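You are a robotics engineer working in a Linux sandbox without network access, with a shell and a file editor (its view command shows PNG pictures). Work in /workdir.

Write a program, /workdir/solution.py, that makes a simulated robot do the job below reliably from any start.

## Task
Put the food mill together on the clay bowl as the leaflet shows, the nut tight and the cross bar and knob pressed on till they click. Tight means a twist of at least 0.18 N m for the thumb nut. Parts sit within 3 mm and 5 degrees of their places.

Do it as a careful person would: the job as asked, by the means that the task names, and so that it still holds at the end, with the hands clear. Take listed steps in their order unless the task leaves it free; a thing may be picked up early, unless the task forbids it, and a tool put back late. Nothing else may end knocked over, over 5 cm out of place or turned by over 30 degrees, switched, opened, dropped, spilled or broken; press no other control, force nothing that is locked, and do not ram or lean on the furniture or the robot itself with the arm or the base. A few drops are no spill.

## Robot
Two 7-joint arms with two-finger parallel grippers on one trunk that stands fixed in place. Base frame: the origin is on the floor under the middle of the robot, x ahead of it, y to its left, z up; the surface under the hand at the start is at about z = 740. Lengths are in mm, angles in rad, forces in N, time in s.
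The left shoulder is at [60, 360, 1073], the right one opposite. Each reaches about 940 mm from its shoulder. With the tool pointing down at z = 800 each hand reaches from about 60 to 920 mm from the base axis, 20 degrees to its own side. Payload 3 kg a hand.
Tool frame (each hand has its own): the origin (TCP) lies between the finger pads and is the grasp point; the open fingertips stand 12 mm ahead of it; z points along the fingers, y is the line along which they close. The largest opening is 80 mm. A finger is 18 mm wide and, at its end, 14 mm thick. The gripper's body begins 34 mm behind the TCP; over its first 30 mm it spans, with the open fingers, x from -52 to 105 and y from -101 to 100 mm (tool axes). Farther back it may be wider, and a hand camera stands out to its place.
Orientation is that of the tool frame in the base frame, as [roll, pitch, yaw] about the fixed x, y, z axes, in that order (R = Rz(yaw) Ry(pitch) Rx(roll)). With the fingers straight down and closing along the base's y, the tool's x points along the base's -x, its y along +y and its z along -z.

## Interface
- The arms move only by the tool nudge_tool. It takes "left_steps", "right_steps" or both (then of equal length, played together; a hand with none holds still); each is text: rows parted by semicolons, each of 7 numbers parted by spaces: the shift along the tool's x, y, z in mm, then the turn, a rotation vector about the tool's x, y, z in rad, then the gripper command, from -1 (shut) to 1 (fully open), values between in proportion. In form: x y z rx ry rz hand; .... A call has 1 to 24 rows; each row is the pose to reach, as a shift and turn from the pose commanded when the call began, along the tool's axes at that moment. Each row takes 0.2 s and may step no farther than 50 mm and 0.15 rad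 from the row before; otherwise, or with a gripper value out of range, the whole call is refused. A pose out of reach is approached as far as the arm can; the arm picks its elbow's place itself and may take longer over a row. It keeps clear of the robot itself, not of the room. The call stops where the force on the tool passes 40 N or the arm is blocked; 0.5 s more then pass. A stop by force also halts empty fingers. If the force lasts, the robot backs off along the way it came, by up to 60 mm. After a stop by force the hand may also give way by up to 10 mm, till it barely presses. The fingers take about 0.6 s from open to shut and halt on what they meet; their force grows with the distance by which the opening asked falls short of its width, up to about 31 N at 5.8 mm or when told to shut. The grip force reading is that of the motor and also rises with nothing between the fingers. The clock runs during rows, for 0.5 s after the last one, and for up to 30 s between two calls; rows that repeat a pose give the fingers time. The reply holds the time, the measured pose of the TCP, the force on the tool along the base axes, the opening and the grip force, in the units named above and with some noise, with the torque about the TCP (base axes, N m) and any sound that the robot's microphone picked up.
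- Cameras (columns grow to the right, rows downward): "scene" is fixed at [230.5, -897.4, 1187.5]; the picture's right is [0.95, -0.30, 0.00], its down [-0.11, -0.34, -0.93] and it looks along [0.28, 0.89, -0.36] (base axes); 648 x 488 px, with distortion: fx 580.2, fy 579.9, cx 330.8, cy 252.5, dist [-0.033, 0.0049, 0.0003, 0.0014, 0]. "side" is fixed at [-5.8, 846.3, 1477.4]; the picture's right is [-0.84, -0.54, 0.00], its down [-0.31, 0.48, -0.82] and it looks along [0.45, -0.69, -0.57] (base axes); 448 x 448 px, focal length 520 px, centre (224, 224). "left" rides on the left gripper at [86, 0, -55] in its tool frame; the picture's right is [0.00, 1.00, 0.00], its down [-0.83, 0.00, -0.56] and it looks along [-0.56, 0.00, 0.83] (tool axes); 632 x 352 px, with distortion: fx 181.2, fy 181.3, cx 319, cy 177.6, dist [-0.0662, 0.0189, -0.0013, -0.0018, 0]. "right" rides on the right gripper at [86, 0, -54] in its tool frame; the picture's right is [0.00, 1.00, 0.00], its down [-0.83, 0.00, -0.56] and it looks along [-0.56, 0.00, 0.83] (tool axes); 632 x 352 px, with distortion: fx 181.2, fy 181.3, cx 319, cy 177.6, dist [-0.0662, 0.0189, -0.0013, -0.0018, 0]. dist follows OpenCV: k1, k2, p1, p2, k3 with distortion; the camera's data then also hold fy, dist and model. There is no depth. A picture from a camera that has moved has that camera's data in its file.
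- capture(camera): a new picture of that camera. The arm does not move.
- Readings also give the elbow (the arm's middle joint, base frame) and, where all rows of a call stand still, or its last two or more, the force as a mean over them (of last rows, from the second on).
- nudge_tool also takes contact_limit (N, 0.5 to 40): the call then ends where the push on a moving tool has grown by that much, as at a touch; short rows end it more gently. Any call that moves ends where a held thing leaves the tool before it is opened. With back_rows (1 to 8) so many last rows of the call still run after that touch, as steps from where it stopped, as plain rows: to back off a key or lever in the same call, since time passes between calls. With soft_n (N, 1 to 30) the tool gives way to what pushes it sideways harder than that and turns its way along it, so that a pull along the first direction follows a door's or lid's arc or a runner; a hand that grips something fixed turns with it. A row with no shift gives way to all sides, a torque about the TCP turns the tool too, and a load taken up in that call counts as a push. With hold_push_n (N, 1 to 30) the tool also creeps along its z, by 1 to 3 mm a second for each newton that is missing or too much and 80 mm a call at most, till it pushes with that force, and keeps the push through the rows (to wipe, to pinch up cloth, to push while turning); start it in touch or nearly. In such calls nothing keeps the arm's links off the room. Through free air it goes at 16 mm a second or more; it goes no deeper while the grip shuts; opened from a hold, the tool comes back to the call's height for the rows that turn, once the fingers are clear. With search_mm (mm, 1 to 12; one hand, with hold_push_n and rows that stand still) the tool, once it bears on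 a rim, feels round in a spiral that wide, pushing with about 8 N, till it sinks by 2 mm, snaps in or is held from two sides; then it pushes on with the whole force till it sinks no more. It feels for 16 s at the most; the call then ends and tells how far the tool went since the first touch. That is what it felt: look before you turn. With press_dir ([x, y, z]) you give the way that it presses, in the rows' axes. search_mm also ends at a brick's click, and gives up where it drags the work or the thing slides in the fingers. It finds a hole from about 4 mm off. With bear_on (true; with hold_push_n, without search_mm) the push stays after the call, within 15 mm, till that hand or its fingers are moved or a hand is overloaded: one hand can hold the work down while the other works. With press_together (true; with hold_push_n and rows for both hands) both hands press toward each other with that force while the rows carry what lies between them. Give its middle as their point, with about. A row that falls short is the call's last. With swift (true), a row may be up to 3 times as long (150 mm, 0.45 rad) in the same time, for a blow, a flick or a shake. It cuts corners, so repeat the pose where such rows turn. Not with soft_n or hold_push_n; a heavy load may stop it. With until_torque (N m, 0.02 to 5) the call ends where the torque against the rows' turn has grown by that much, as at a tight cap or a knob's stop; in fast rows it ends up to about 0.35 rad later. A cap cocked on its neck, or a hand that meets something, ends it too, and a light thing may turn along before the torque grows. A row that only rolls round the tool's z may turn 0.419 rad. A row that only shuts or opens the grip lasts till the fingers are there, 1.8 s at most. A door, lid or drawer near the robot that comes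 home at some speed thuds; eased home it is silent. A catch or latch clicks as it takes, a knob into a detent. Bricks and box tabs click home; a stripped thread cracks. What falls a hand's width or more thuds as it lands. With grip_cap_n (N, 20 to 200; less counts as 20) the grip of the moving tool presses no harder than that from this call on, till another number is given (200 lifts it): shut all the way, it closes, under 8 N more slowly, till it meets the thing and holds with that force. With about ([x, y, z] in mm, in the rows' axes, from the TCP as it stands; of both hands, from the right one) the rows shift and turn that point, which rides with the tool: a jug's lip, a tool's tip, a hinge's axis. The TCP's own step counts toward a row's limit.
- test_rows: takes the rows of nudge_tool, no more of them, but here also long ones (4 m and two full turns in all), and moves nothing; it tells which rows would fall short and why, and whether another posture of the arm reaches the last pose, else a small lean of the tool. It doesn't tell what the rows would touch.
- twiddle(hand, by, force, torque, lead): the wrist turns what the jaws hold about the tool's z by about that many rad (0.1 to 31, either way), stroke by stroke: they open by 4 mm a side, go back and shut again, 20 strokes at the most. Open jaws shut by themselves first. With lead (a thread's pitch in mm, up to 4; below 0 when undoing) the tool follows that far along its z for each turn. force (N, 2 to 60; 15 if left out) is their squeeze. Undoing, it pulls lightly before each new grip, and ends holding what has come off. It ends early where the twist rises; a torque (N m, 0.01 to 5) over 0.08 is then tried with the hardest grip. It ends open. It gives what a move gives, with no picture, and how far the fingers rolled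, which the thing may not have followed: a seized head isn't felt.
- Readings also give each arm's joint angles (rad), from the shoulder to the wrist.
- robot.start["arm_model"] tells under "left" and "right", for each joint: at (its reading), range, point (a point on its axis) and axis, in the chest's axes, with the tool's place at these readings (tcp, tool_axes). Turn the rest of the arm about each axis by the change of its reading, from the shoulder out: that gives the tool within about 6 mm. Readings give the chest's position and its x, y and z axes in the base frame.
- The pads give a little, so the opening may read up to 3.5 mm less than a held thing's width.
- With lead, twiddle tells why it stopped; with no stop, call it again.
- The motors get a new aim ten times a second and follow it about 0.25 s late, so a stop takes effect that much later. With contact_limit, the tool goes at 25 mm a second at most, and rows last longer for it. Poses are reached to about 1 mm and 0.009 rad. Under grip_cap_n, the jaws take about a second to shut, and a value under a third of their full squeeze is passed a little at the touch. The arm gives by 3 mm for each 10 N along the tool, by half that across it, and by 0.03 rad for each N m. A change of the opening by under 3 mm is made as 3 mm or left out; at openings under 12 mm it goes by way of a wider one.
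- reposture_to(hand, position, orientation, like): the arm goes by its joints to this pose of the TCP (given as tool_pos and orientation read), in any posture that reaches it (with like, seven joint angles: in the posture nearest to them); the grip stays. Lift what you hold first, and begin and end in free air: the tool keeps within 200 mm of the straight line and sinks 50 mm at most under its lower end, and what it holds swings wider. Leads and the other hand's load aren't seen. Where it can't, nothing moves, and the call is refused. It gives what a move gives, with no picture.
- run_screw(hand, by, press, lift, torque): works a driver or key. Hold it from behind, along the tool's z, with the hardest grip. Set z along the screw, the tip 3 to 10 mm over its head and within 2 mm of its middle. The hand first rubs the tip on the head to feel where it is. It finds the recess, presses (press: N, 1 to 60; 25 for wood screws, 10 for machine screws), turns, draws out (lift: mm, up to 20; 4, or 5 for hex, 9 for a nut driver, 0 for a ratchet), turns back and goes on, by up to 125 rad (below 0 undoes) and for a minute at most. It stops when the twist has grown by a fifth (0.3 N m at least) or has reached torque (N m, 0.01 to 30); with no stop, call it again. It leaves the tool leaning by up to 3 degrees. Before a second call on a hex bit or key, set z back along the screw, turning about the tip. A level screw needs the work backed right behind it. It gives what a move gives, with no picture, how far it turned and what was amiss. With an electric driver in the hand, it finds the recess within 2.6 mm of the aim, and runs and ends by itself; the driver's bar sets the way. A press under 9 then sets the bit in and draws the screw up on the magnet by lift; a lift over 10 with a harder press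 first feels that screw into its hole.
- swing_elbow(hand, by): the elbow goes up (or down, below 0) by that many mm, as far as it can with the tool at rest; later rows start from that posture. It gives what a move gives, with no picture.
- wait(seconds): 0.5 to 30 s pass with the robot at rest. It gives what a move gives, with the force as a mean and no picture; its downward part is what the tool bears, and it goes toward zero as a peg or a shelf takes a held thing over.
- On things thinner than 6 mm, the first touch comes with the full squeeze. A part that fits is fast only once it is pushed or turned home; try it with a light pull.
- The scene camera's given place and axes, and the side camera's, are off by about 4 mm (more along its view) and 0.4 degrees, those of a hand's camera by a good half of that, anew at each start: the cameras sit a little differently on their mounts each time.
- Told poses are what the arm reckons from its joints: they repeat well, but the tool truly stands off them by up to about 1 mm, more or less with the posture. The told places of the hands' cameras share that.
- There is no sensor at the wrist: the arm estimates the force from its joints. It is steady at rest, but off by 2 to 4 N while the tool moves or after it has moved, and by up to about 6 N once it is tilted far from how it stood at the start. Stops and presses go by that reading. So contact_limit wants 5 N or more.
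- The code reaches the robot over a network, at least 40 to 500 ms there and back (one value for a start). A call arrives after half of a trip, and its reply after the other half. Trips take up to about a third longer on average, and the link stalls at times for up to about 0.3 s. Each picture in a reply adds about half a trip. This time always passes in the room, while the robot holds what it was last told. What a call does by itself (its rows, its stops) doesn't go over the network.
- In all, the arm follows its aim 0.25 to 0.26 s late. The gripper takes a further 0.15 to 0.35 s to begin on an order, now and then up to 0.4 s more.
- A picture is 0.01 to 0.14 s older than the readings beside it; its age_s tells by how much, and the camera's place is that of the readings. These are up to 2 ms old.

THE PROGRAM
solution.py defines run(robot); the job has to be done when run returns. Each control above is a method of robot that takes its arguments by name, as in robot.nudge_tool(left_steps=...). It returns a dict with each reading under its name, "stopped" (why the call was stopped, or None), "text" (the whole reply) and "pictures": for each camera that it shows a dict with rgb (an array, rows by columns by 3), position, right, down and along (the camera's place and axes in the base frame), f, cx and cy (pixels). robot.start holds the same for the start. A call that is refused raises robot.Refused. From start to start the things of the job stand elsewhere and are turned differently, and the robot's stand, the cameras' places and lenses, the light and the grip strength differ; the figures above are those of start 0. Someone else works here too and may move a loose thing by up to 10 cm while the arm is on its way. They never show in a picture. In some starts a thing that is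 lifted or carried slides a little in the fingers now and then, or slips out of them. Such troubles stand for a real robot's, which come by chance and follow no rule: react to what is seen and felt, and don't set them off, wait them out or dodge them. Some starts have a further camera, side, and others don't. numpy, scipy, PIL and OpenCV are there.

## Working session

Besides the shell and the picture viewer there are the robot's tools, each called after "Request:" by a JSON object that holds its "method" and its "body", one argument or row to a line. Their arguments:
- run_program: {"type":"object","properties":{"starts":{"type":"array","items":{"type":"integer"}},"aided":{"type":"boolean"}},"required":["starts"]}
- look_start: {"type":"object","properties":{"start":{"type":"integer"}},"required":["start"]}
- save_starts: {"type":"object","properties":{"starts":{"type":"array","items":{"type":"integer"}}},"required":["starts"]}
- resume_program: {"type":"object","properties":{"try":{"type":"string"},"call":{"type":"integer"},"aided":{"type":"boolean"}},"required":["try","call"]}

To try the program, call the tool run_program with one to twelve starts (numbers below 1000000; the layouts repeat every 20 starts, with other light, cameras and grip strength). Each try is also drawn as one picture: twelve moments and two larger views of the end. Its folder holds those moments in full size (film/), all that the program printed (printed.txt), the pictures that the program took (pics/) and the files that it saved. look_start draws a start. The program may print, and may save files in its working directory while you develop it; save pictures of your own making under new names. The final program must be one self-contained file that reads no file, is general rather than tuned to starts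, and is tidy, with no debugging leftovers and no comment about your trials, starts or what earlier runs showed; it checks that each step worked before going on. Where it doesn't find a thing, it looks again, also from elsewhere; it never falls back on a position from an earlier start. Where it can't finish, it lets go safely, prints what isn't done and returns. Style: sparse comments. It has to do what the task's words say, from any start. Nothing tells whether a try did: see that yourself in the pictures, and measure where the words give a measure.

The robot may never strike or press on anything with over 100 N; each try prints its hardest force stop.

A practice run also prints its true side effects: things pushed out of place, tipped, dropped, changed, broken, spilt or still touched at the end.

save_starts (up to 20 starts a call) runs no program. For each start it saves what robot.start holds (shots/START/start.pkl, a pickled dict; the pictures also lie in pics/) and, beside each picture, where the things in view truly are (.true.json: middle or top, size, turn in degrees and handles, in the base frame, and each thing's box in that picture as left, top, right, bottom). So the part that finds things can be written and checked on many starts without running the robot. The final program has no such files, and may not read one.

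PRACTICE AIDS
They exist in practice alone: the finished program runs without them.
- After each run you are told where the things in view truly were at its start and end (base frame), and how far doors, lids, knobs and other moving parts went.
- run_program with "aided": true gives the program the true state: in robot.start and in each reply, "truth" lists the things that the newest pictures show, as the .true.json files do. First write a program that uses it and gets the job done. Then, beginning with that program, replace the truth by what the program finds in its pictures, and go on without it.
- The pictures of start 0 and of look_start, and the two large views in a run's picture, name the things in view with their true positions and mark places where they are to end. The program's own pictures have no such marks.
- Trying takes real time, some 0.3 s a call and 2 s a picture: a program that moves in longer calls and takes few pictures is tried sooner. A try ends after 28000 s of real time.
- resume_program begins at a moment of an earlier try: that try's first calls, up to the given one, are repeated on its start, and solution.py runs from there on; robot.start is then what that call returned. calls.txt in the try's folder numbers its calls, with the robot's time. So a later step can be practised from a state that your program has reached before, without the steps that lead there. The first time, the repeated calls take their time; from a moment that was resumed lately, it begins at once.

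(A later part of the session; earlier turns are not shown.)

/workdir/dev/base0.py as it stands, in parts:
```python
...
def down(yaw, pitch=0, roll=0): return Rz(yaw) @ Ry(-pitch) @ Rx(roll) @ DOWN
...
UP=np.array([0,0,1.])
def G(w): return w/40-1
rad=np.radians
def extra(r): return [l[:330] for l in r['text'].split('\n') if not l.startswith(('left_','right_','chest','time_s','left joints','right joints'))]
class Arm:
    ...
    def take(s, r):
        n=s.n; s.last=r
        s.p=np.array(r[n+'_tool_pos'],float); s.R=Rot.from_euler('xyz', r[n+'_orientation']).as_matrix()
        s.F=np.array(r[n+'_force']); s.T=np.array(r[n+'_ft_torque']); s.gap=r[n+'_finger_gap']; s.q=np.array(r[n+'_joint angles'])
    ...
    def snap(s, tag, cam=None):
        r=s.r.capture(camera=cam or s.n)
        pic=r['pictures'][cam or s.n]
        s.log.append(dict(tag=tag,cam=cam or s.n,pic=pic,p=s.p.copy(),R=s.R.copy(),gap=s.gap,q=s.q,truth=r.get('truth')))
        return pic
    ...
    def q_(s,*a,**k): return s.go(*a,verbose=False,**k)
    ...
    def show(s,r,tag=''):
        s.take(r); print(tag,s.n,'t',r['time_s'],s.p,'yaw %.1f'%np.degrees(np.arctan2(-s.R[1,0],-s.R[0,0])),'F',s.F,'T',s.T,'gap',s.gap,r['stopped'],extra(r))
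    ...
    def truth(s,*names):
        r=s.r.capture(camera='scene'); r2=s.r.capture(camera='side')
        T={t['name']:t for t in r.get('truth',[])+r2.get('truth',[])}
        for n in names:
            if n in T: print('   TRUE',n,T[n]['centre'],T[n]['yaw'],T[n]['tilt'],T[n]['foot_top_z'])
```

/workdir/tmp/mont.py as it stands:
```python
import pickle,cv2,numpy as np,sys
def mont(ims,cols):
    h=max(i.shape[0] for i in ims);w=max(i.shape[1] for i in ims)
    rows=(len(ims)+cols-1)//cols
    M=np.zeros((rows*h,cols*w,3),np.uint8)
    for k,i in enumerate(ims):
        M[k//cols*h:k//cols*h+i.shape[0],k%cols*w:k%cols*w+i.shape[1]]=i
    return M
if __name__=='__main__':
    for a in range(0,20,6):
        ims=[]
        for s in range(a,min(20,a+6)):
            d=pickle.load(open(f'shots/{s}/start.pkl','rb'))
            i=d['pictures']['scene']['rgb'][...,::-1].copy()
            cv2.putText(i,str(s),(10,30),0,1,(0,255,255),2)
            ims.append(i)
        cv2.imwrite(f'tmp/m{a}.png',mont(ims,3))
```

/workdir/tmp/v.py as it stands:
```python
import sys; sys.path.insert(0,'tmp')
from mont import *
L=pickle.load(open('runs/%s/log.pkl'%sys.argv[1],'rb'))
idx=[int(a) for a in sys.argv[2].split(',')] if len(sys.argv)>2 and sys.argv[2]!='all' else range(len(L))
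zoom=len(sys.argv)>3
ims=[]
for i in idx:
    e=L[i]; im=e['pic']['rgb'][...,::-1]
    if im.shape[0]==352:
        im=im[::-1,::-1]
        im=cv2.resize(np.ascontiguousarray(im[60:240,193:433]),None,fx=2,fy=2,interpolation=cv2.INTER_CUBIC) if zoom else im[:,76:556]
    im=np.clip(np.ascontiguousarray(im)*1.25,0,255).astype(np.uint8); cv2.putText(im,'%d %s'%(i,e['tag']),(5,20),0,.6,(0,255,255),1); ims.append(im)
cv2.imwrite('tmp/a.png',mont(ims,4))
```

View /workdir/start0/pics/000_scene.png

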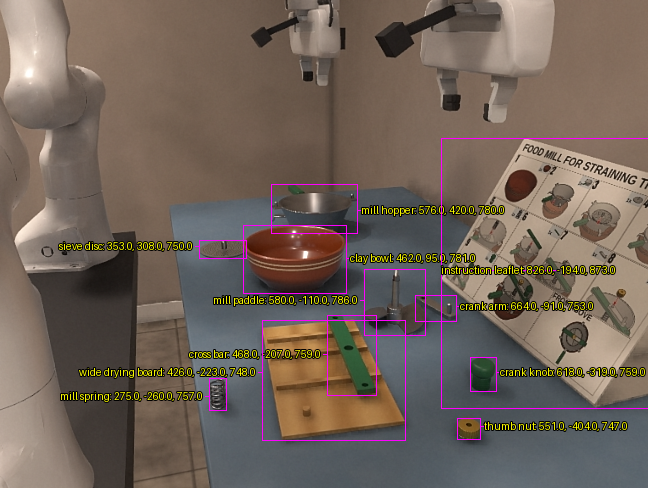

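```bash
cd /workdir && cat > dev/e9.py <<'EOF'
def run(robot):
    log=[]
    L=Arm(robot,'left',log); R=Arm(robot,'right',log); print(L.p,R.p)
    try:
        L.truth('thumb nut','crank arm','mill paddle','mill hopper','clay bowl')
        for k in range(3):
            r=robot.twiddle(hand='left',by=[6.28,31,31][k],lead=1,torque=0.28); L.show(r,'tw'); R.show(r,'   ')
            L.truth('thumb nut','crank arm','mill paddle','mill hopper','clay bowl')
            L.snap('nut'); R.snap('hold')
    finally:
        pickle.dump(log,open('log.pkl','wb'))
EOF
cat dev/base0.py dev/e9.py > solution.py
```

```text
(no output)
```

Request:
{"method": "resume_program", "body": {
  "try": "runs/011_start11",
  "call": 217,
  "aided": true
}}

```text
start 11: the program ran to its end; ended at 443 s after 17 calls; force stops 0; side effects: none; picture: runs/012_start11/film.png
truly, at the start (base frame, mm): clay bowl middle [509.0, 87.0, 781.0], turned -96.0 degrees; mill hopper middle [672.0, 412.0, 780.0], turned 144.0 degrees; sieve disc middle [402.0, 306.0, 750.0], turned 14.0 degrees; mill paddle middle [578.0, -96.0, 786.0], turned -96.0 degrees; mill spring middle [456.0, -378.0, 757.0], turned 62.0 degrees; crank arm middle [272.0, -86.0, 753.0], turned -87.0 degrees; cross bar middle [437.0, -152.0, 759.0], turned -87.0 degrees; thumb nut middle [363.0, -416.0, 747.0], turned -45.0 degrees; crank knob middle [573.0, -192.0, 759.0], turned -104.0 degrees; wide drying board middle [398.0, -174.0, 748.0], turned -87.0 degrees; instruction leaflet middle [806.0, -145.0, 873.0], turned -83.0 degrees
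truly, at the end (base frame, mm): clay bowl middle [510.0, 87.0, 781.0], turned -95.0 degrees; mill hopper middle [473.0, 88.0, 832.0], turned -88.0 degrees; sieve disc middle [515.0, 90.0, 805.0], turned 59.0 degrees; mill paddle middle [516.0, 90.0, 843.0], turned -103.0 degrees; mill spring middle [515.0, 90.0, 843.0], turned 50.0 degrees; crank arm middle [511.0, 56.0, 884.0], turned -97.0 degrees; cross bar middle [516.0, 89.0, 865.0], turned -88.0 degrees; thumb nut middle [516.0, 90.0, 892.0], turned -65.0 degrees; crank knob middle [573.0, -192.0, 759.0], turned -104.0 degrees; wide drying board middle [398.0, -174.0, 748.0], turned -87.0 degrees; instruction leaflet middle [806.0, -145.0, 873.0], turned -83.0 degrees
lay bowl [509.0, 87.0, 781.0] -96.0 0 [740.0, 821.0]
tw left t 351.5 [512.3  87.7 901.9] yaw -159.6 F [3.1 3.2 1. ] T [-0.13  0.28  0.05] gap 39.4 the twist at the wrist rose to the torque asked for ['fingers rolled: 1.1', 'strokes: 3', 'stopped: the twist at the wrist rose to the torque asked for']
    right t 351.5 [508.5  14.  894.4] yaw 89.5 F [-0.1  1.6  1.2] T [-0.01 -0.04 -0.08] gap 13.2 the twist at the wrist rose to the torque asked for ['fingers rolled: 1.1', 'strokes: 3', 'stopped: the twist at the wrist rose to the torque asked for']
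   TRUE thumb nut [513.0, 88.0, 893.0] -26.0 0 [885.0, 900.0]
   TRUE crank arm [510.0, 54.0, 884.0] -96.0 1 [869.0, 898.0]
   TRUE mill paddle [513.0, 88.0, 843.0] -101.0 0 [797.0, 889.0]
   TRUE mill hopper [471.0, 87.0, 832.0] -89.0 0 [791.0, 872.0]
   TRUE clay bowl [509.0, 87.0, 781.0] -96.0 0 [740.0, 821.0]
tw left t 395.4 [514.   89.5 902. ] yaw -161.0 F [2.7 0.4 0.4] T [-0.01  0.22  0.13] gap 79.8 the twist at the wrist rose to the torque asked for ['fingers rolled: 0.244', 'strokes: 2', 'stopped: the twist at the wrist rose to the torque asked for']
    right t 395.4 [508.4  14.7 894. ] yaw 89.7 F [-0.9  1.8  1.2] T [ 0.09 -0.13  0.  ] gap 13.2 the twist at the wrist rose to the torque asked for ['fingers rolled: 0.244', 'strokes: 2', 'stopped: the twist at the wrist rose to the torque asked for']
   TRUE thumb nut [515.0, 89.0, 892.0] -49.0 0 [885.0, 900.0]
   TRUE crank arm [511.0, 55.0, 884.0] -97.0 1 [869.0, 898.0]
   TRUE mill paddle [515.0, 89.0, 843.0] -103.0 0 [797.0, 889.0]
   TRUE mill hopper [472.0, 87.0, 832.0] -89.0 0 [791.0, 872.0]
   TRUE clay bowl [510.0, 87.0, 781.0] -96.0 0 [740.0, 821.0]
tw left t 439.9 [515.3  89.9 902.2] yaw -162.1 F [0.4 0.9 0.7] T [-0.09  0.23  0.06] gap 80.0 the twist at the wrist rose to the torque asked for ['fingers rolled: 0.244', 'strokes: 2', 'stopped: the twist at the wrist rose to the torque asked for']
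    right t 439.9 [508.6  14.5 894. ] yaw 89.3 F [0.5 1.4 1.6] T [ 0.02  0.04 -0.13] gap 13.2 the twist at the wrist rose to the torque asked for ['fingers rolled: 0.244', 'strokes: 2', 'stopped: the twist at the wrist rose to the torque asked for']
   TRUE thumb nut [516.0, 90.0, 892.0] -65.0 0 [885.0, 900.0]
   TRUE crank arm [511.0, 56.0, 884.0] -97.0 1 [869.0, 898.0]
   TRUE mill paddle [516.0, 90.0, 843.0] -103.0 0 [797.0, 889.0]
   TRUE mill hopper [473.0, 88.0, 832.0] -88.0 0 [791.0, 872.0]
   TRUE clay bowl [510.0, 87.0, 781.0] -95.0 0 [740.0, 821.0]
```

```bash
cd /workdir; cat runs/012_start11/printed.txt | cut -c1-300 | head -12; python3 tmp/v.py 012_start11 all; ls runs/012_start11/film
```

```text
[510.   86.4 901.7] [509.   14.8 893.8]
   TRUE thumb nut [510.0, 86.0, 893.0] 45.0 0 [885.0, 900.0]
   TRUE crank arm [510.0, 51.0, 884.0] -91.0 1 [869.0, 898.0]
   TRUE mill paddle [510.0, 86.0, 843.0] -90.0 0 [797.0, 889.0]
   TRUE mill hopper [468.0, 86.0, 832.0] -90.0 0 [791.0, 872.0]
   TRUE clay bowl [509.0, 87.0, 781.0] -96.0 0 [740.0, 821.0]
tw left t 351.5 [512.3  87.7 901.9] yaw -159.6 F [3.1 3.2 1. ] T [-0.13  0.28  0.05] gap 39.4 the twist at the wrist rose to the torque asked for ['fingers rolled: 1.1', 'strokes: 3', 'stopped: the twist at the wrist rose to the torque asked for']
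    right t 351.5 [508.5  14.  894.4] yaw 89.5 F [-0.1  1.6  1.2] T [-0.01 -0.04 -0.08] gap 13.2 the twist at the wrist rose to the torque asked for ['fingers rolled: 1.1', 'strokes: 3', 'stopped: the twist at the wrist rose to the torque asked for']
   TRUE thumb nut [513.0, 88.0, 893.0] -26.0 0 [885.0, 900.0]
   TRUE crank arm [510.0, 54.0, 884.0] -96.0 1 [869.0, 898.0]
   TRUE mill paddle [513.0, 88.0, 843.0] -101.0 0 [797.0, 889.0]
   TRUE mill hopper [471.0, 87.0, 832.0] -89.0 0 [791.0, 872.0]
00_292s.png
01_308s.png
02_324s.png
03_324s.png
04_336s.png
05_352s.png
06_395s.png
07_396s.png
08_440s.png
09_440s.png
10_440s.png
11_443s.png
```

View /workdir/runs/012_start11/film.png

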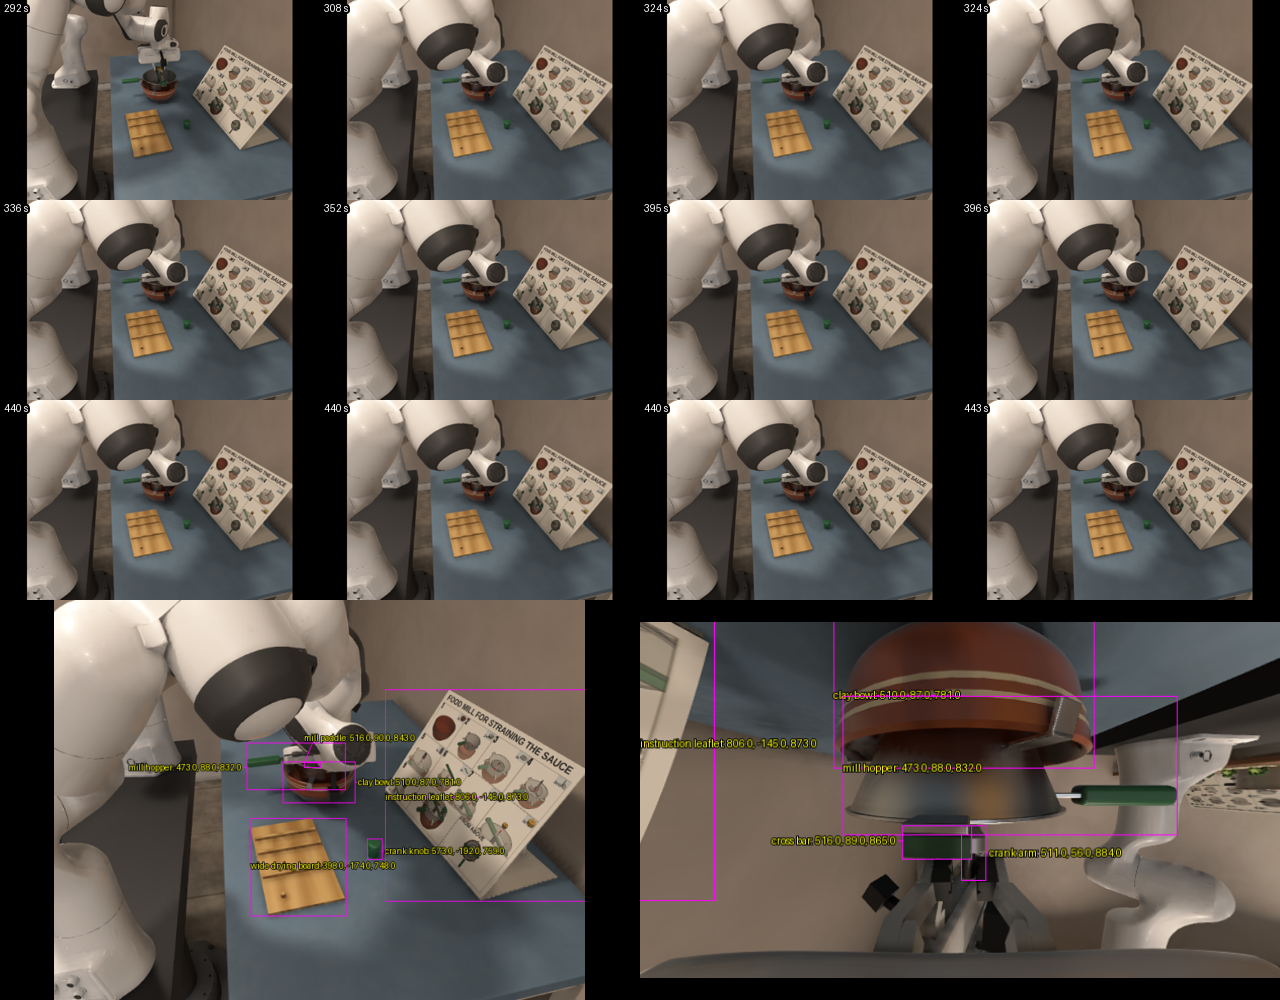

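```bash
cd /workdir && cat > dev/e9.py <<'EOF'
def run(robot):
    log=[]
    L=Arm(robot,'left',log); R=Arm(robot,'right',log); print(L.p,R.p)
    N=np.array([509.9,86.4,901.]); A=33
    try:
        L.q_(N,down(rad(-90+A)),G(33),turn=.4)
        for k in range(48):
            N[2]=max(901-k*0.15,896.5)
            L.q_(g=-1)
            T0=L.T.copy()
            r=L.q_(N,down(rad(-90-A)),turn=.3,until_torque=0.12)
            print(k,r['time_s'],'T0',T0,'T',L.T,'F',L.F,'gap',L.gap,'RF',r['right_force'],r['right_ft_torque'],r['stopped'])
            if r['stopped']: break
            rows=[(L.cp,L.cR,G(33))]+[(N,down(rad(-90-A+2*A*j/3)),G(33)) for j in (1,2,3)]
            r=robot.nudge_tool(left_steps=L.rows(rows)); L.take(r); L.cp,L.cR=N.copy(),rows[-1][1]; L.g=G(33)
            if k%6==5: L.truth('thumb nut','crank arm','mill paddle')
        L.show(robot.wait(seconds=1),'w')
        L.truth('thumb nut','crank arm','mill paddle','mill hopper','clay bowl')
        L.snap('nut'); R.snap('hold')
    finally:
        pickle.dump(log,open('log.pkl','wb'))
EOF
cat dev/base0.py dev/e9.py > solution.py
```

```text
(no output)
```

Request:
{"method": "resume_program", "body": {
  "try": "runs/011_start11",
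  "call": 217,
  "aided": true
}}

```text
start 11: the program ran to its end; ended at 345 s after 8 calls; force stops 0; side effects: fm nut is still touched; picture: runs/013_start11/film.png
truly, at the start (base frame, mm): clay bowl middle [509.0, 87.0, 781.0], turned -96.0 degrees; mill hopper middle [672.0, 412.0, 780.0], turned 144.0 degrees; sieve disc middle [402.0, 306.0, 750.0], turned 14.0 degrees; mill paddle middle [578.0, -96.0, 786.0], turned -96.0 degrees; mill spring middle [456.0, -378.0, 757.0], turned 62.0 degrees; crank arm middle [272.0, -86.0, 753.0], turned -87.0 degrees; cross bar middle [437.0, -152.0, 759.0], turned -87.0 degrees; thumb nut middle [363.0, -416.0, 747.0], turned -45.0 degrees; crank knob middle [573.0, -192.0, 759.0], turned -104.0 degrees; wide drying board middle [398.0, -174.0, 748.0], turned -87.0 degrees; instruction leaflet middle [806.0, -145.0, 873.0], turned -83.0 degrees
truly, at the end (base frame, mm): clay bowl middle [509.0, 87.0, 781.0], turned -96.0 degrees; mill hopper middle [467.0, 85.0, 832.0], turned -90.0 degrees; sieve disc middle [510.0, 85.0, 805.0], turned 58.0 degrees; mill paddle middle [510.0, 85.0, 843.0], turned -87.0 degrees; crank arm middle [509.0, 51.0, 884.0], turned -92.0 degrees; cross bar middle [510.0, 86.0, 865.0], turned -90.0 degrees; thumb nut middle [510.0, 85.0, 893.0], turned 22.0 degrees; crank knob middle [573.0, -192.0, 759.0], turned -104.0 degrees; wide drying board middle [398.0, -174.0, 748.0], turned -87.0 degrees; instruction leaflet middle [806.0, -145.0, 873.0], turned -83.0 degrees
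[510.   86.4 901.7] [509.   14.8 893.8]
SHORT [-0.4  0.7 -0.1] stopped in row 3 (left hand): the torque grew by the amount asked; the commanded pose is now the measured one ['stopped in row 3 (left hand): the torque grew by the amount asked; the commanded pose is now the measured one']
0 339.6 T0 [ 0.07 -0.08 -0.16] T [-0.06 -0.04  0.02] F [ 0.   1.4 -0.3] gap 24.6 RF [1.5, 2.5, 1.6] [0.02, -0.02, 0.09] stopped in row 3 (left hand): the torque grew by the amount asked; the commanded pose is now the measured one
w left t 341.6 [509.4  86.5 900.9] yaw -80.8 F [ 0.   1.6 -0.3] T [-0.05 -0.08 -0.07] gap 24.6 None []
   TRUE thumb nut [510.0, 85.0, 893.0] 21.0 0 [885.0, 900.0]
   TRUE crank arm [509.0, 51.0, 884.0] -92.0 1 [869.0, 898.0]
   TRUE mill paddle [510.0, 85.0, 843.0] -87.0 0 [797.0, 889.0]
   TRUE mill hopper [467.0, 85.0, 832.0] -90.0 0 [791.0, 872.0]
   TRUE clay bowl [509.0, 87.0, 781.0] -96.0 0 [740.0, 821.0]
```

```bash
cd /workdir; cat runs/013_start11/printed.txt | cut -c1-250
```

```text
[510.   86.4 901.7] [509.   14.8 893.8]
SHORT [-0.4  0.7 -0.1] stopped in row 3 (left hand): the torque grew by the amount asked; the commanded pose is now the measured one ['stopped in row 3 (left hand): the torque grew by the amount asked; the commanded pose is now the measured one']
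0 339.6 T0 [ 0.07 -0.08 -0.16] T [-0.06 -0.04  0.02] F [ 0.   1.4 -0.3] gap 24.6 RF [1.5, 2.5, 1.6] [0.02, -0.02, 0.09] stopped in row 3 (left hand): the torque grew by the amount asked; the commanded pose is now the measured one
w left t 341.6 [509.4  86.5 900.9] yaw -80.8 F [ 0.   1.6 -0.3] T [-0.05 -0.08 -0.07] gap 24.6 None []
   TRUE thumb nut [510.0, 85.0, 893.0] 21.0 0 [885.0, 900.0]
   TRUE crank arm [509.0, 51.0, 884.0] -92.0 1 [869.0, 898.0]
   TRUE mill paddle [510.0, 85.0, 843.0] -87.0 0 [797.0, 889.0]
   TRUE mill hopper [467.0, 85.0, 832.0] -90.0 0 [791.0, 872.0]
   TRUE clay bowl [509.0, 87.0, 781.0] -96.0 0 [740.0, 821.0]
```

```bash
cd /workdir && cat > dev/e9.py <<'EOF'
def run(robot):
    log=[]
    L=Arm(robot,'left',log); R=Arm(robot,'right',log); print(L.p,R.p)
    N=np.array([509.9,86.4,901.]); A=33
    def w(tag,s=1):
        r=robot.wait(seconds=s); L.take(r); print(tag,r['time_s'],'yaw %.1f'%np.degrees(np.arctan2(-L.R[1,0],-L.R[0,0])),'T',L.T,'F',L.F,'gap',L.gap,'RF',r['right_force'],r['right_ft_torque'])
        return r
    try:
        print(w('rest')['text']); w('rest'); w('rest',3); w('rest',3)
        for g in (G(33),-1):
            L.q_(N,down(rad(-90+A)),G(33),turn=.4); w('back'); L.q_(g=g); w('grip')
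            for a in (1,2,4,8,16,32,50,66):
                L.q_(N,down(rad(-90+A-a)),turn=.3); print('   now',L.T); w('fw%d'%a)
        for k in range(48):
            N[2]=max(901-k*0.15,896.5)
            rows=[(L.cp,L.cR,G(33))]+[(N,down(rad(-90-A+(2*A+4)*j/3)),G(33)) for j in (1,2,3)]+[(N,down(rad(-90+A)),G(33)),(N,down(rad(-90+A)),-1)]
            r=robot.nudge_tool(left_steps=L.rows(rows)); L.take(r); L.cp,L.cR=N.copy(),rows[-1][1]; L.g=-1
            T0=L.T.copy()
            r=L.q_(N,down(rad(-90-A)),turn=.3,until_torque=0.2)
            print(k,r['time_s'],'T0',T0,'T',L.T,'F',L.F,'gap',L.gap,'RF',r['right_force'],r['right_ft_torque'],r['stopped'])
            if r['stopped']: break
            if k%6==5: L.truth('thumb nut','crank arm','mill paddle')
        w('end',2)
        L.truth('thumb nut','crank arm','mill paddle','mill hopper','clay bowl')
        L.snap('nut'); R.snap('hold')
    finally:
        pickle.dump(log,open('log.pkl','wb'))
EOF
cat dev/base0.py dev/e9.py > solution.py
```

```text
(no output)
```

Request:
{"method": "resume_program", "body": {
  "try": "runs/011_start11",
  "call": 217,
  "aided": true
}}

```text
start 11: the program ran to its end; ended at 451 s after 61 calls; force stops 0; side effects: fm nut is still touched; picture: runs/014_start11/film.png
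truly, at the start (base frame, mm): clay bowl middle [509.0, 87.0, 781.0], turned -96.0 degrees; mill hopper middle [672.0, 412.0, 780.0], turned 144.0 degrees; sieve disc middle [402.0, 306.0, 750.0], turned 14.0 degrees; mill paddle middle [578.0, -96.0, 786.0], turned -96.0 degrees; mill spring middle [456.0, -378.0, 757.0], turned 62.0 degrees; crank arm middle [272.0, -86.0, 753.0], turned -87.0 degrees; cross bar middle [437.0, -152.0, 759.0], turned -87.0 degrees; thumb nut middle [363.0, -416.0, 747.0], turned -45.0 degrees; crank knob middle [573.0, -192.0, 759.0], turned -104.0 degrees; wide drying board middle [398.0, -174.0, 748.0], turned -87.0 degrees; instruction leaflet middle [806.0, -145.0, 873.0], turned -83.0 degrees
truly, at the end (base frame, mm): clay bowl middle [509.0, 87.0, 781.0], turned -96.0 degrees; mill hopper middle [468.0, 86.0, 832.0], turned -90.0 degrees; sieve disc middle [510.0, 87.0, 805.0], turned 59.0 degrees; mill paddle middle [510.0, 87.0, 843.0], turned -90.0 degrees; crank arm middle [508.0, 52.0, 884.0], turned -93.0 degrees; cross bar middle [510.0, 87.0, 865.0], turned -90.0 degrees; thumb nut middle [510.0, 87.0, 892.0], turned -8.0 degrees; crank knob middle [573.0, -192.0, 759.0], turned -104.0 degrees; wide drying board middle [398.0, -174.0, 748.0], turned -87.0 degrees; instruction leaflet middle [806.0, -145.0, 873.0], turned -83.0 degrees
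 1.7] [-0.02, -0.06, -0.02]
   now [ 0.11  0.23 -0.05]
fw2 393.3 yaw -58.6 T [ 0.12  0.23 -0.05] F [ 1.   0.9 -0.8] gap 24.6 RF [1.6, 1.4, 1.7] [-0.02, -0.05, -0.03]
   now [-0.07  0.15 -0.03]
fw4 396.5 yaw -60.8 T [-0.07  0.16 -0.05] F [ 0.7  1.4 -0.7] gap 24.6 RF [1.7, 1.3, 1.7] [-0.02, -0.04, -0.01]
   now [-0.02 -0.02 -0.02]
fw8 399.7 yaw -64.7 T [ 0.01 -0.04 -0.03] F [ 0.7  1.6 -0.7] gap 24.6 RF [1.7, 1.3, 1.7] [-0.03, -0.04, -0.01]
   now [-0.1  -0.12  0.02]
fw16 402.9 yaw -72.6 T [-0.1  -0.11  0.02] F [ 0.   1.2 -1.1] gap 24.6 RF [1.7, 1.4, 1.8] [-0.04, -0.04, -0.03]
   now [ 0.12  0.01 -0.1 ]
fw32 406.0 yaw -88.8 T [ 0.12  0.02 -0.11] F [-0.1  1.   0.4] gap 24.6 RF [1.8, 1.3, 1.8] [-0.04, -0.03, -0.01]
   now [-0.14  0.03 -0.05]
fw50 409.4 yaw -106.7 T [-0.14  0.05 -0.06] F [0.8 1.1 0.3] gap 24.6 RF [1.7, 1.3, 1.9] [-0.04, -0.05, -0.02]
   now [-0.03  0.09 -0.33]
fw66 412.6 yaw -122.7 T [-0.05  0.1  -0.34] F [0.8 0.9 0.7] gap 24.6 RF [1.4, 1.5, 1.9] [-0.03, -0.07, -0.06]
0 417.8 T0 [-0.34 -0.01  0.  ] T [-0.26 -0.19 -0.09] F [-0.1  1.6  0.2] gap 24.8 RF [1.8, 1.5, 2.1] [-0.08, 0.07, 0.07] None
1 423.8 T0 [ 0.01  0.06 -0.02] T [-0.01 -0.09 -0.02] F [0.5 1.  0.7] gap 23.6 RF [2.2, 1.5, 2.2] [-0.09, 0.08, 0.09] None
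2 429.8 T0 [-0.22 -0.16 -0.14] T [ 0.05  0.06 -0.06] F [0.5 0.8 2.8] gap 25.2 RF [2.4, 1.1, 2.1] [0.01, 0.08, 0.1] None
3 434.8 T0 [-0.05 -0.04 -0.04] T [-0.23  0.12 -0.06] F [0.9 1.5 0.6] gap 23.6 RF [1.8, 0.8, 2.1] [-0.05, 0.08, 0.05] None
4 440.5 T0 [-0.25  0.   -0.04] T [-0.12  0.08 -0.24] F [0.7 0.8 0.4] gap 25.2 RF [1.4, 1.7, 1.3] [0.06, 0.06, -0.15] None
SHORT [0.   0.6  0.25] stopped in row 3 (left hand): the torque grew by the amount asked; the commanded pose is now the measured one ['stopped in row 3 (left hand): the torque grew by the amount asked; the commanded pose is now the measured one']
5 445.0 T0 [-0.09  0.02 -0.26] T [-0.24 -0.07  0.09] F [ 0.2  1.8 -0.2] gap 23.6 RF [1.7, 1.2, 1.5] [0.06, 0.1, -0.01] stopped in row 3 (left hand): the torque grew by the amount asked; the commanded pose is now the measured one
end 448.0 yaw -77.5 T [-0.21 -0.09  0.07] F [ 0.2  2.1 -0.4] gap 23.6 RF [1.7, 1.0, 1.5] [0.05, 0.1, 0.0]
   TRUE thumb nut [510.0, 87.0, 892.0] -8.0 0 [884.0, 899.0]
   TRUE crank arm [508.0, 52.0, 884.0] -93.0 1 [869.0, 898.0]
   TRUE mill paddle [510.0, 87.0, 843.0] -90.0 0 [797.0, 890.0]
   TRUE mill hopper [468.0, 86.0, 832.0] -90.0 0 [791.0, 872.0]
   TRUE clay bowl [509.0, 87.0, 781.0] -96.0 0 [740.0, 821.0]
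```

```bash
cd /workdir; cat runs/014_start11/printed.txt | cut -c1-250
```

```text
[510.   86.4 901.7] [509.   14.8 893.8]
rest 337.1 yaw -90.1 T [-0.16  0.04 -0.03] F [0.8 0.7 0.3] gap 39.8 RF [1.7, 1.9, 1.9] [-0.13, 0.05, 0.04]
time_s: 337.1
left_tool_pos: [510.0, 86.4, 901.7]
left_orientation: [-3.14, -0.003, 1.569]
left_force: [0.8, 0.7, 0.3]
left_mean force: [0.83, 0.58, 0.28]
left_ft_torque: [-0.16, 0.04, -0.03]
left_finger_gap: 39.8
left_grasp_force: 0.1
left_joint angles: [1.6, 0.401, -1.047, 2.276, 0.527, 0.731, -1.393]
left_elbow: [126.8, 197.0, 1348.1]
right_tool_pos: [509.0, 14.8, 893.8]
right_orientation: [-3.136, 1.051, -1.585]
right_force: [1.7, 1.9, 1.9]
right_mean force: [1.72, 1.93, 1.89]
right_ft_torque: [-0.13, 0.05, 0.04]
right_finger_gap: 13.2
right_grasp_force: 0.0
right_joint angles: [-0.562, 0.803, 1.199, 2.255, 1.276, 0.239, -2.456]
right_elbow: [310.9, -427.0, 1270.9]
chest position: [0.1, 0.0, 1073.0]
chest axes: [[1.0, 0.0, 0.0], [0.0, 1.0, 0.0], [0.0, 0.0, 1.0]]
rest 339.1 yaw -90.1 T [-0.15  0.07 -0.03] F [0.9 0.5 0.3] gap 39.8 RF [1.8, 1.9, 1.9] [-0.13, 0.06, 0.04]
rest 343.0 yaw -90.1 T [-0.17  0.04 -0.03] F [0.8 0.6 0.1] gap 39.8 RF [1.8, 1.9, 1.9] [-0.13, 0.06, 0.04]
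rest 347.0 yaw -90.1 T [-0.15  0.04 -0.03] F [0.7 0.6 0.3] gap 39.8 RF [1.7, 2.0, 2.0] [-0.15, 0.05, 0.05]
back 350.4 yaw -56.9 T [-0.16  0.16 -0.13] F [0.1 1.6 0.3] gap 32.8 RF [1.6, 1.7, 2.0] [-0.18, 0.03, -0.07]
grip 353.6 yaw -56.9 T [-0.15  0.18 -0.14] F [0.3 1.6 0.2] gap 32.8 RF [1.6, 1.7, 2.1] [-0.19, 0.02, -0.06]
   now [-0.12  0.13 -0.04]
fw1 356.9 yaw -57.9 T [-0.11  0.13 -0.04] F [ 0.3  1.5 -0.3] gap 32.8 RF [1.6, 1.7, 2.1] [-0.2, 0.03, -0.06]
   now [-0.13  0.06 -0.06]
fw2 360.1 yaw -58.9 T [-0.13  0.05 -0.07] F [ 0.3  1.5 -0.4] gap 32.8 RF [1.7, 1.7, 2.1] [-0.19, 0.03, -0.06]
   now [-0.18  0.02 -0.05]
fw4 363.3 yaw -60.8 T [-0.17  0.01 -0.04] F [0.1 1.5 0.2] gap 32.8 RF [1.7, 1.7, 2.1] [-0.2, 0.03, -0.05]
   now [-0.32 -0.15  0.05]
fw8 366.5 yaw -64.8 T [-0.3  -0.16  0.04] F [-0.1  2.1 -0.3] gap 32.8 RF [1.6, 1.7, 2.0] [-0.19, 0.02, -0.06]
   now [-0.09 -0.11 -0.03]
fw16 369.6 yaw -72.8 T [-0.11 -0.08 -0.04] F [0.2 1.3 0.7] gap 32.8 RF [1.5, 1.7, 2.1] [-0.19, -0.04, -0.03]
   now [-0.17  0.06 -0.14]
fw32 372.8 yaw -88.8 T [-0.15 -0.01 -0.17] F [ 0.6  1.6 -0.1] gap 32.8 RF [1.4, 1.6, 2.2] [-0.18, -0.06, -0.02]
   now [ 0.02 -0.2  -0.1 ]
fw50 376.2 yaw -106.6 T [ 0.01 -0.17 -0.09] F [ 0.1  1.6 -1.2] gap 32.8 RF [1.4, 1.5, 2.1] [-0.17, -0.06, -0.02]
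   now [-0.06  0.12 -0.17]
fw66 379.4 yaw -123.0 T [-0.06  0.13 -0.17] F [ 0.7  0.9 -0.7] gap 32.8 RF [1.6, 1.3, 1.8] [-0.07, -0.08, -0.06]
back 383.1 yaw -56.8 T [ 0.15  0.23 -0.02] F [ 0.9  0.5 -0.6] gap 32.8 RF [1.6, 1.3, 1.7] [-0.02, -0.04, -0.03]
grip 386.8 yaw -56.8 T [ 0.17  0.2  -0.02] F [ 0.8  0.3 -0.6] gap 24.6 RF [1.7, 1.3, 1.7] [-0.02, -0.06, -0.02]
   now [0.06 0.19 0.02]
fw1 390.1 yaw -57.6 T [0.05 0.2  0.  ] F [ 0.9  1.1 -0.6] gap 24.6 RF [1.6, 1.3, 1.7] [-0.02, -0.06, -0.02]
   now [ 0.11  0.23 -0.05]
fw2 393.3 yaw -58.6 T [ 0.12  0.23 -0.05] F [ 1.   0.9 -0.8] gap 24.6 RF [1.6, 1.4, 1.7] [-0.02, -0.05, -0.03]
   now [-0.07  0.15 -0.03]
fw4 396.5 yaw -60.8 T [-0.07  0.16 -0.05] F [ 0.7  1.4 -0.7] gap 24.6 RF [1.7, 1.3, 1.7] [-0.02, -0.04, -0.01]
   now [-0.02 -0.02 -0.02]
fw8 399.7 yaw -64.7 T [ 0.01 -0.04 -0.03] F [ 0.7  1.6 -0.7] gap 24.6 RF [1.7, 1.3, 1.7] [-0.03, -0.04, -0.01]
   now [-0.1  -0.12  0.02]
fw16 402.9 yaw -72.6 T [-0.1  -0.11  0.02] F [ 0.   1.2 -1.1] gap 24.6 RF [1.7, 1.4, 1.8] [-0.04, -0.04, -0.03]
   now [ 0.12  0.01 -0.1 ]
fw32 406.0 yaw -88.8 T [ 0.12  0.02 -0.11] F [-0.1  1.   0.4] gap 24.6 RF [1.8, 1.3, 1.8] [-0.04, -0.03, -0.01]
   now [-0.14  0.03 -0.05]
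fw50 409.4 yaw -106.7 T [-0.14  0.05 -0.06] F [0.8 1.1 0.3] gap 24.6 RF [1.7, 1.3, 1.9] [-0.04, -0.05, -0.02]
   now [-0.03  0.09 -0.33]
fw66 412.6 yaw -122.7 T [-0.05  0.1  -0.34] F [0.8 0.9 0.7] gap 24.6 RF [1.4, 1.5, 1.9] [-0.03, -0.07, -0.06]
0 417.8 T0 [-0.34 -0.01  0.  ] T [-0.26 -0.19 -0.09] F [-0.1  1.6  0.2] gap 24.8 RF [1.8, 1.5, 2.1] [-0.08, 0.07, 0.07] None
1 423.8 T0 [ 0.01  0.06 -0.02] T [-0.01 -0.09 -0.02] F [0.5 1.  0.7] gap 23.6 RF [2.2, 1.5, 2.2] [-0.09, 0.08, 0.09] None
2 429.8 T0 [-0.22 -0.16 -0.14] T [ 0.05  0.06 -0.06] F [0.5 0.8 2.8] gap 25.2 RF [2.4, 1.1, 2.1] [0.01, 0.08, 0.1] None
3 434.8 T0 [-0.05 -0.04 -0.04] T [-0.23  0.12 -0.06] F [0.9 1.5 0.6] gap 23.6 RF [1.8, 0.8, 2.1] [-0.05, 0.08, 0.05] None
4 440.5 T0 [-0.25  0.   -0.04] T [-0.12  0.08 -0.24] F [0.7 0.8 0.4] gap 25.2 RF [1.4, 1.7, 1.3] [0.06, 0.06, -0.15] None
SHORT [0.   0.6  0.25] stopped in row 3 (left hand): the torque grew by the amount asked; the commanded pose is now the measured one ['stopped in row 3 (left hand): the torque grew by the amount asked; the commanded pose is now the measured one']
5 445.0 T0 [-0.09  0.02 -0.26] T [-0.24 -0.07  0.09] F [ 0.2  1.8 -0.2] gap 23.6 RF [1.7, 1.2, 1.5] [0.06, 0.1, -0.01] stopped in row 3 (left hand): the torque grew by the amount asked; the commanded pose is now the measured one
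end 448.0 yaw -77.5 T [-0.21 -0.09  0.07] F [ 0.2  2.1 -0.4] gap 23.6 RF [1.7, 1.0, 1.5] [0.05, 0.1, 0.0]
   TRUE thumb nut [510.0, 87.0, 892.0] -8.0 0 [884.0, 899.0]
   TRUE crank arm [508.0, 52.0, 884.0] -93.0 1 [869.0, 898.0]
   TRUE mill paddle [510.0, 87.0, 843.0] -90.0 0 [797.0, 890.0]
   TRUE mill hopper [468.0, 86.0, 832.0] -90.0 0 [791.0, 872.0]
   TRUE clay bowl [509.0, 87.0, 781.0] -96.0 0 [740.0, 821.0]
```

```bash
cd /workdir
tail -1 runs/014_start11/calls.txt
cat > dev/e9.py <<'EOF'
def run(robot):
    log=[]
    L=Arm(robot,'left',log); R=Arm(robot,'right',log); print(L.p,R.p)
    N=np.array([509.7,86.6,901.]); A=45
    def w(tag,r=None):
        r=r or robot.wait(seconds=.5); L.take(r); print(tag,r['time_s'],'yaw %.1f'%np.degrees(np.arctan2(-L.R[1,0],-L.R[0,0])),'T',L.T,'F',L.F,'gap',L.gap,r['left_grasp_force'],'RF',r['right_force'],r['right_ft_torque'],r['right_tool_pos'],extra(r))
        return r
    try:
        R.q_(R.p-3*UP,g=G(13)); L.g=-1
        for k in range(26):
            N[2]=max(901-k*0.25,897)
            y0=np.degrees(np.arctan2(-L.cR[1,0],-L.cR[0,0]))
            rows=[(L.cp,L.cR,G(33))]+[(N,down(rad(y0+(-90+A-y0)*j/4)),G(33)) for j in (1,2,3,4)]+[(N,down(rad(-90+A)),-1)]
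            r=robot.nudge_tool(left_steps=L.rows(rows),grip_cap_n=20); L.take(r); L.cp,L.cR=N.copy(),rows[-1][1]
            if k<19:
                r=L.q_(N,down(rad(-90-A)),turn=.4,until_torque=0.45); w(k,r)
                if k%6==5: L.truth('thumb nut','crank arm','mill paddle')
            else:
                w('grip',r); T0=L.T[2]; F0=r['right_force'][0]
                for a in range(15,91,15):
                    r=L.q_(N,down(rad(-90+A-a)),turn=.14); w(a,r)
                    if abs(r['right_force'][0]-F0)>3.5: break
                r=L.q_(g=G(33)); w('open',r)
                L.truth('thumb nut','crank arm','mill paddle')
                if a<90: break
        L.truth('thumb nut','crank arm','mill paddle','mill hopper','clay bowl')
        L.snap('nut'); R.snap('hold')
    finally:
        pickle.dump(log,open('log.pkl','wb'))
EOF
cat dev/base0.py dev/e9.py > solution.py
```

```text
278 450.7 s capture
```

Request:
{"method": "resume_program", "body": {
  "try": "runs/014_start11",
  "call": 278,
  "aided": true
}}

```text
start 11: the program ran to its end; ended at 572 s after 56 calls; force stops 0; side effects: fm crank is still touched; picture: runs/015_start11/film.png
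truly, at the start (base frame, mm): clay bowl middle [509.0, 87.0, 781.0], turned -96.0 degrees; mill hopper middle [672.0, 412.0, 780.0], turned 144.0 degrees; sieve disc middle [402.0, 306.0, 750.0], turned 14.0 degrees; mill paddle middle [578.0, -96.0, 786.0], turned -96.0 degrees; mill spring middle [456.0, -378.0, 757.0], turned 62.0 degrees; crank arm middle [272.0, -86.0, 753.0], turned -87.0 degrees; cross bar middle [437.0, -152.0, 759.0], turned -87.0 degrees; thumb nut middle [363.0, -416.0, 747.0], turned -45.0 degrees; crank knob middle [573.0, -192.0, 759.0], turned -104.0 degrees; wide drying board middle [398.0, -174.0, 748.0], turned -87.0 degrees; instruction leaflet middle [806.0, -145.0, 873.0], turned -83.0 degrees
truly, at the end (base frame, mm): clay bowl middle [509.0, 87.0, 781.0], turned -96.0 degrees; mill hopper middle [468.0, 86.0, 832.0], turned -89.0 degrees; sieve disc middle [511.0, 87.0, 805.0], turned 58.0 degrees; mill paddle middle [511.0, 87.0, 843.0], turned -101.0 degrees; crank arm middle [509.0, 52.0, 884.0], turned -94.0 degrees; cross bar middle [510.0, 87.0, 865.0], turned -90.0 degrees; thumb nut middle [511.0, 86.0, 887.0], turned 26.0 degrees; crank knob middle [573.0, -192.0, 759.0], turned -104.0 degrees; wide drying board middle [398.0, -174.0, 748.0], turned -87.0 degrees; instruction leaflet middle [806.0, -145.0, 873.0], turned -83.0 degrees
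thumb nut [510.0, 87.0, 889.0] -22.0 0 [881.0, 896.0]
   TRUE crank arm [508.0, 52.0, 883.0] -93.0 2 [869.0, 898.0]
   TRUE mill paddle [510.0, 87.0, 843.0] -100.0 0 [797.0, 889.0]
12 525.4 yaw -135.2 T [-0.09 -0.03 -0.21] F [0.7 0.7 0.5] gap 23.6 20.7 RF [1.8, 0.4, 4.5] [0.02, 0.11, 0.11] [508.6, 14.7, 891.3] []
13 530.9 yaw -135.1 T [-0.12  0.   -0.17] F [0.9 1.  0.8] gap 23.6 20.7 RF [1.4, -0.1, 4.7] [0.06, 0.1, 0.13] [508.6, 14.7, 891.3] []
14 536.1 yaw -135.2 T [-0.14  0.01 -0.02] F [ 0.   1.9 -0.4] gap 23.6 19.4 RF [1.5, -0.3, 4.4] [0.06, 0.12, 0.15] [508.6, 14.7, 891.3] []
15 541.4 yaw -135.0 T [-0.23 -0.11 -0.27] F [-0.5  2.3  0.9] gap 23.6 20.7 RF [1.3, 0.2, 4.3] [0.09, 0.15, 0.13] [508.5, 14.7, 891.3] []
16 546.9 yaw -135.0 T [-0.16  0.15  0.01] F [1.4 1.8 0.6] gap 23.6 20.2 RF [1.5, 0.2, 4.2] [0.05, 0.15, 0.14] [508.5, 14.7, 891.3] []
17 552.1 yaw -135.3 T [-0.22 -0.07 -0.14] F [ 0.2  2.4 -0.8] gap 23.6 20.1 RF [1.5, 0.3, 4.5] [0.02, 0.16, 0.09] [508.5, 14.6, 891.4] []
   TRUE thumb nut [510.0, 86.0, 887.0] 158.0 0 [880.0, 895.0]
   TRUE crank arm [508.0, 52.0, 884.0] -93.0 1 [869.0, 898.0]
   TRUE mill paddle [510.0, 86.0, 843.0] -99.0 0 [797.0, 889.0]
18 558.7 yaw -134.8 T [-0.11  0.12 -0.05] F [0.7 1.9 0.2] gap 23.6 20.8 RF [1.2, 1.1, 7.6] [-0.07, 0.1, 0.03] [508.5, 14.5, 892.5] []
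grip 562.1 yaw -44.8 T [-0.09  0.02 -0.09] F [0.7 1.7 0.2] gap 23.6 20.7 RF [1.4, 1.4, 8.8] [0.02, 0.05, -0.03] [508.8, 14.5, 892.6] []
15 563.5 yaw -59.8 T [-0.08  0.05 -0.09] F [ 1.5  1.3 -0.1] gap 23.6 20.2 RF [0.6, 0.4, 9.0] [-0.03, 0.05, -0.01] [508.6, 14.3, 892.8] []
30 564.9 yaw -74.9 T [-0.14  0.03  0.11] F [0.9 2.1 0.9] gap 23.6 21.0 RF [-0.7, 0.0, 9.2] [-0.01, 0.13, -0.01] [508.2, 14.5, 892.7] []
45 566.3 yaw -89.5 T [-0.13  0.    0.19] F [2.9 0.4 0. ] gap 23.8 20.4 RF [-2.2, 0.4, 9.2] [-0.04, 0.17, -0.04] [507.7, 15.1, 892.8] []
open 567.9 yaw -90.1 T [-0.11  0.18 -0.06] F [0.5 1.4 0.2] gap 32.8 0.1 RF [0.7, 0.9, 8.6] [0.02, 0.17, -0.06] [508.7, 14.7, 892.6] []
   TRUE thumb nut [511.0, 86.0, 887.0] 26.0 1 [879.0, 895.0]
   TRUE crank arm [509.0, 52.0, 884.0] -94.0 1 [871.0, 898.0]
   TRUE mill paddle [511.0, 87.0, 843.0] -101.0 1 [797.0, 890.0]
   TRUE thumb nut [511.0, 86.0, 887.0] 26.0 1 [879.0, 895.0]
   TRUE crank arm [509.0, 52.0, 884.0] -94.0 1 [871.0, 898.0]
   TRUE mill paddle [511.0, 87.0, 843.0] -101.0 1 [796.0, 890.0]
   TRUE mill hopper [468.0, 86.0, 832.0] -89.0 0 [791.0, 872.0]
   TRUE clay bowl [509.0, 87.0, 781.0] -96.0 0 [740.0, 821.0]
```

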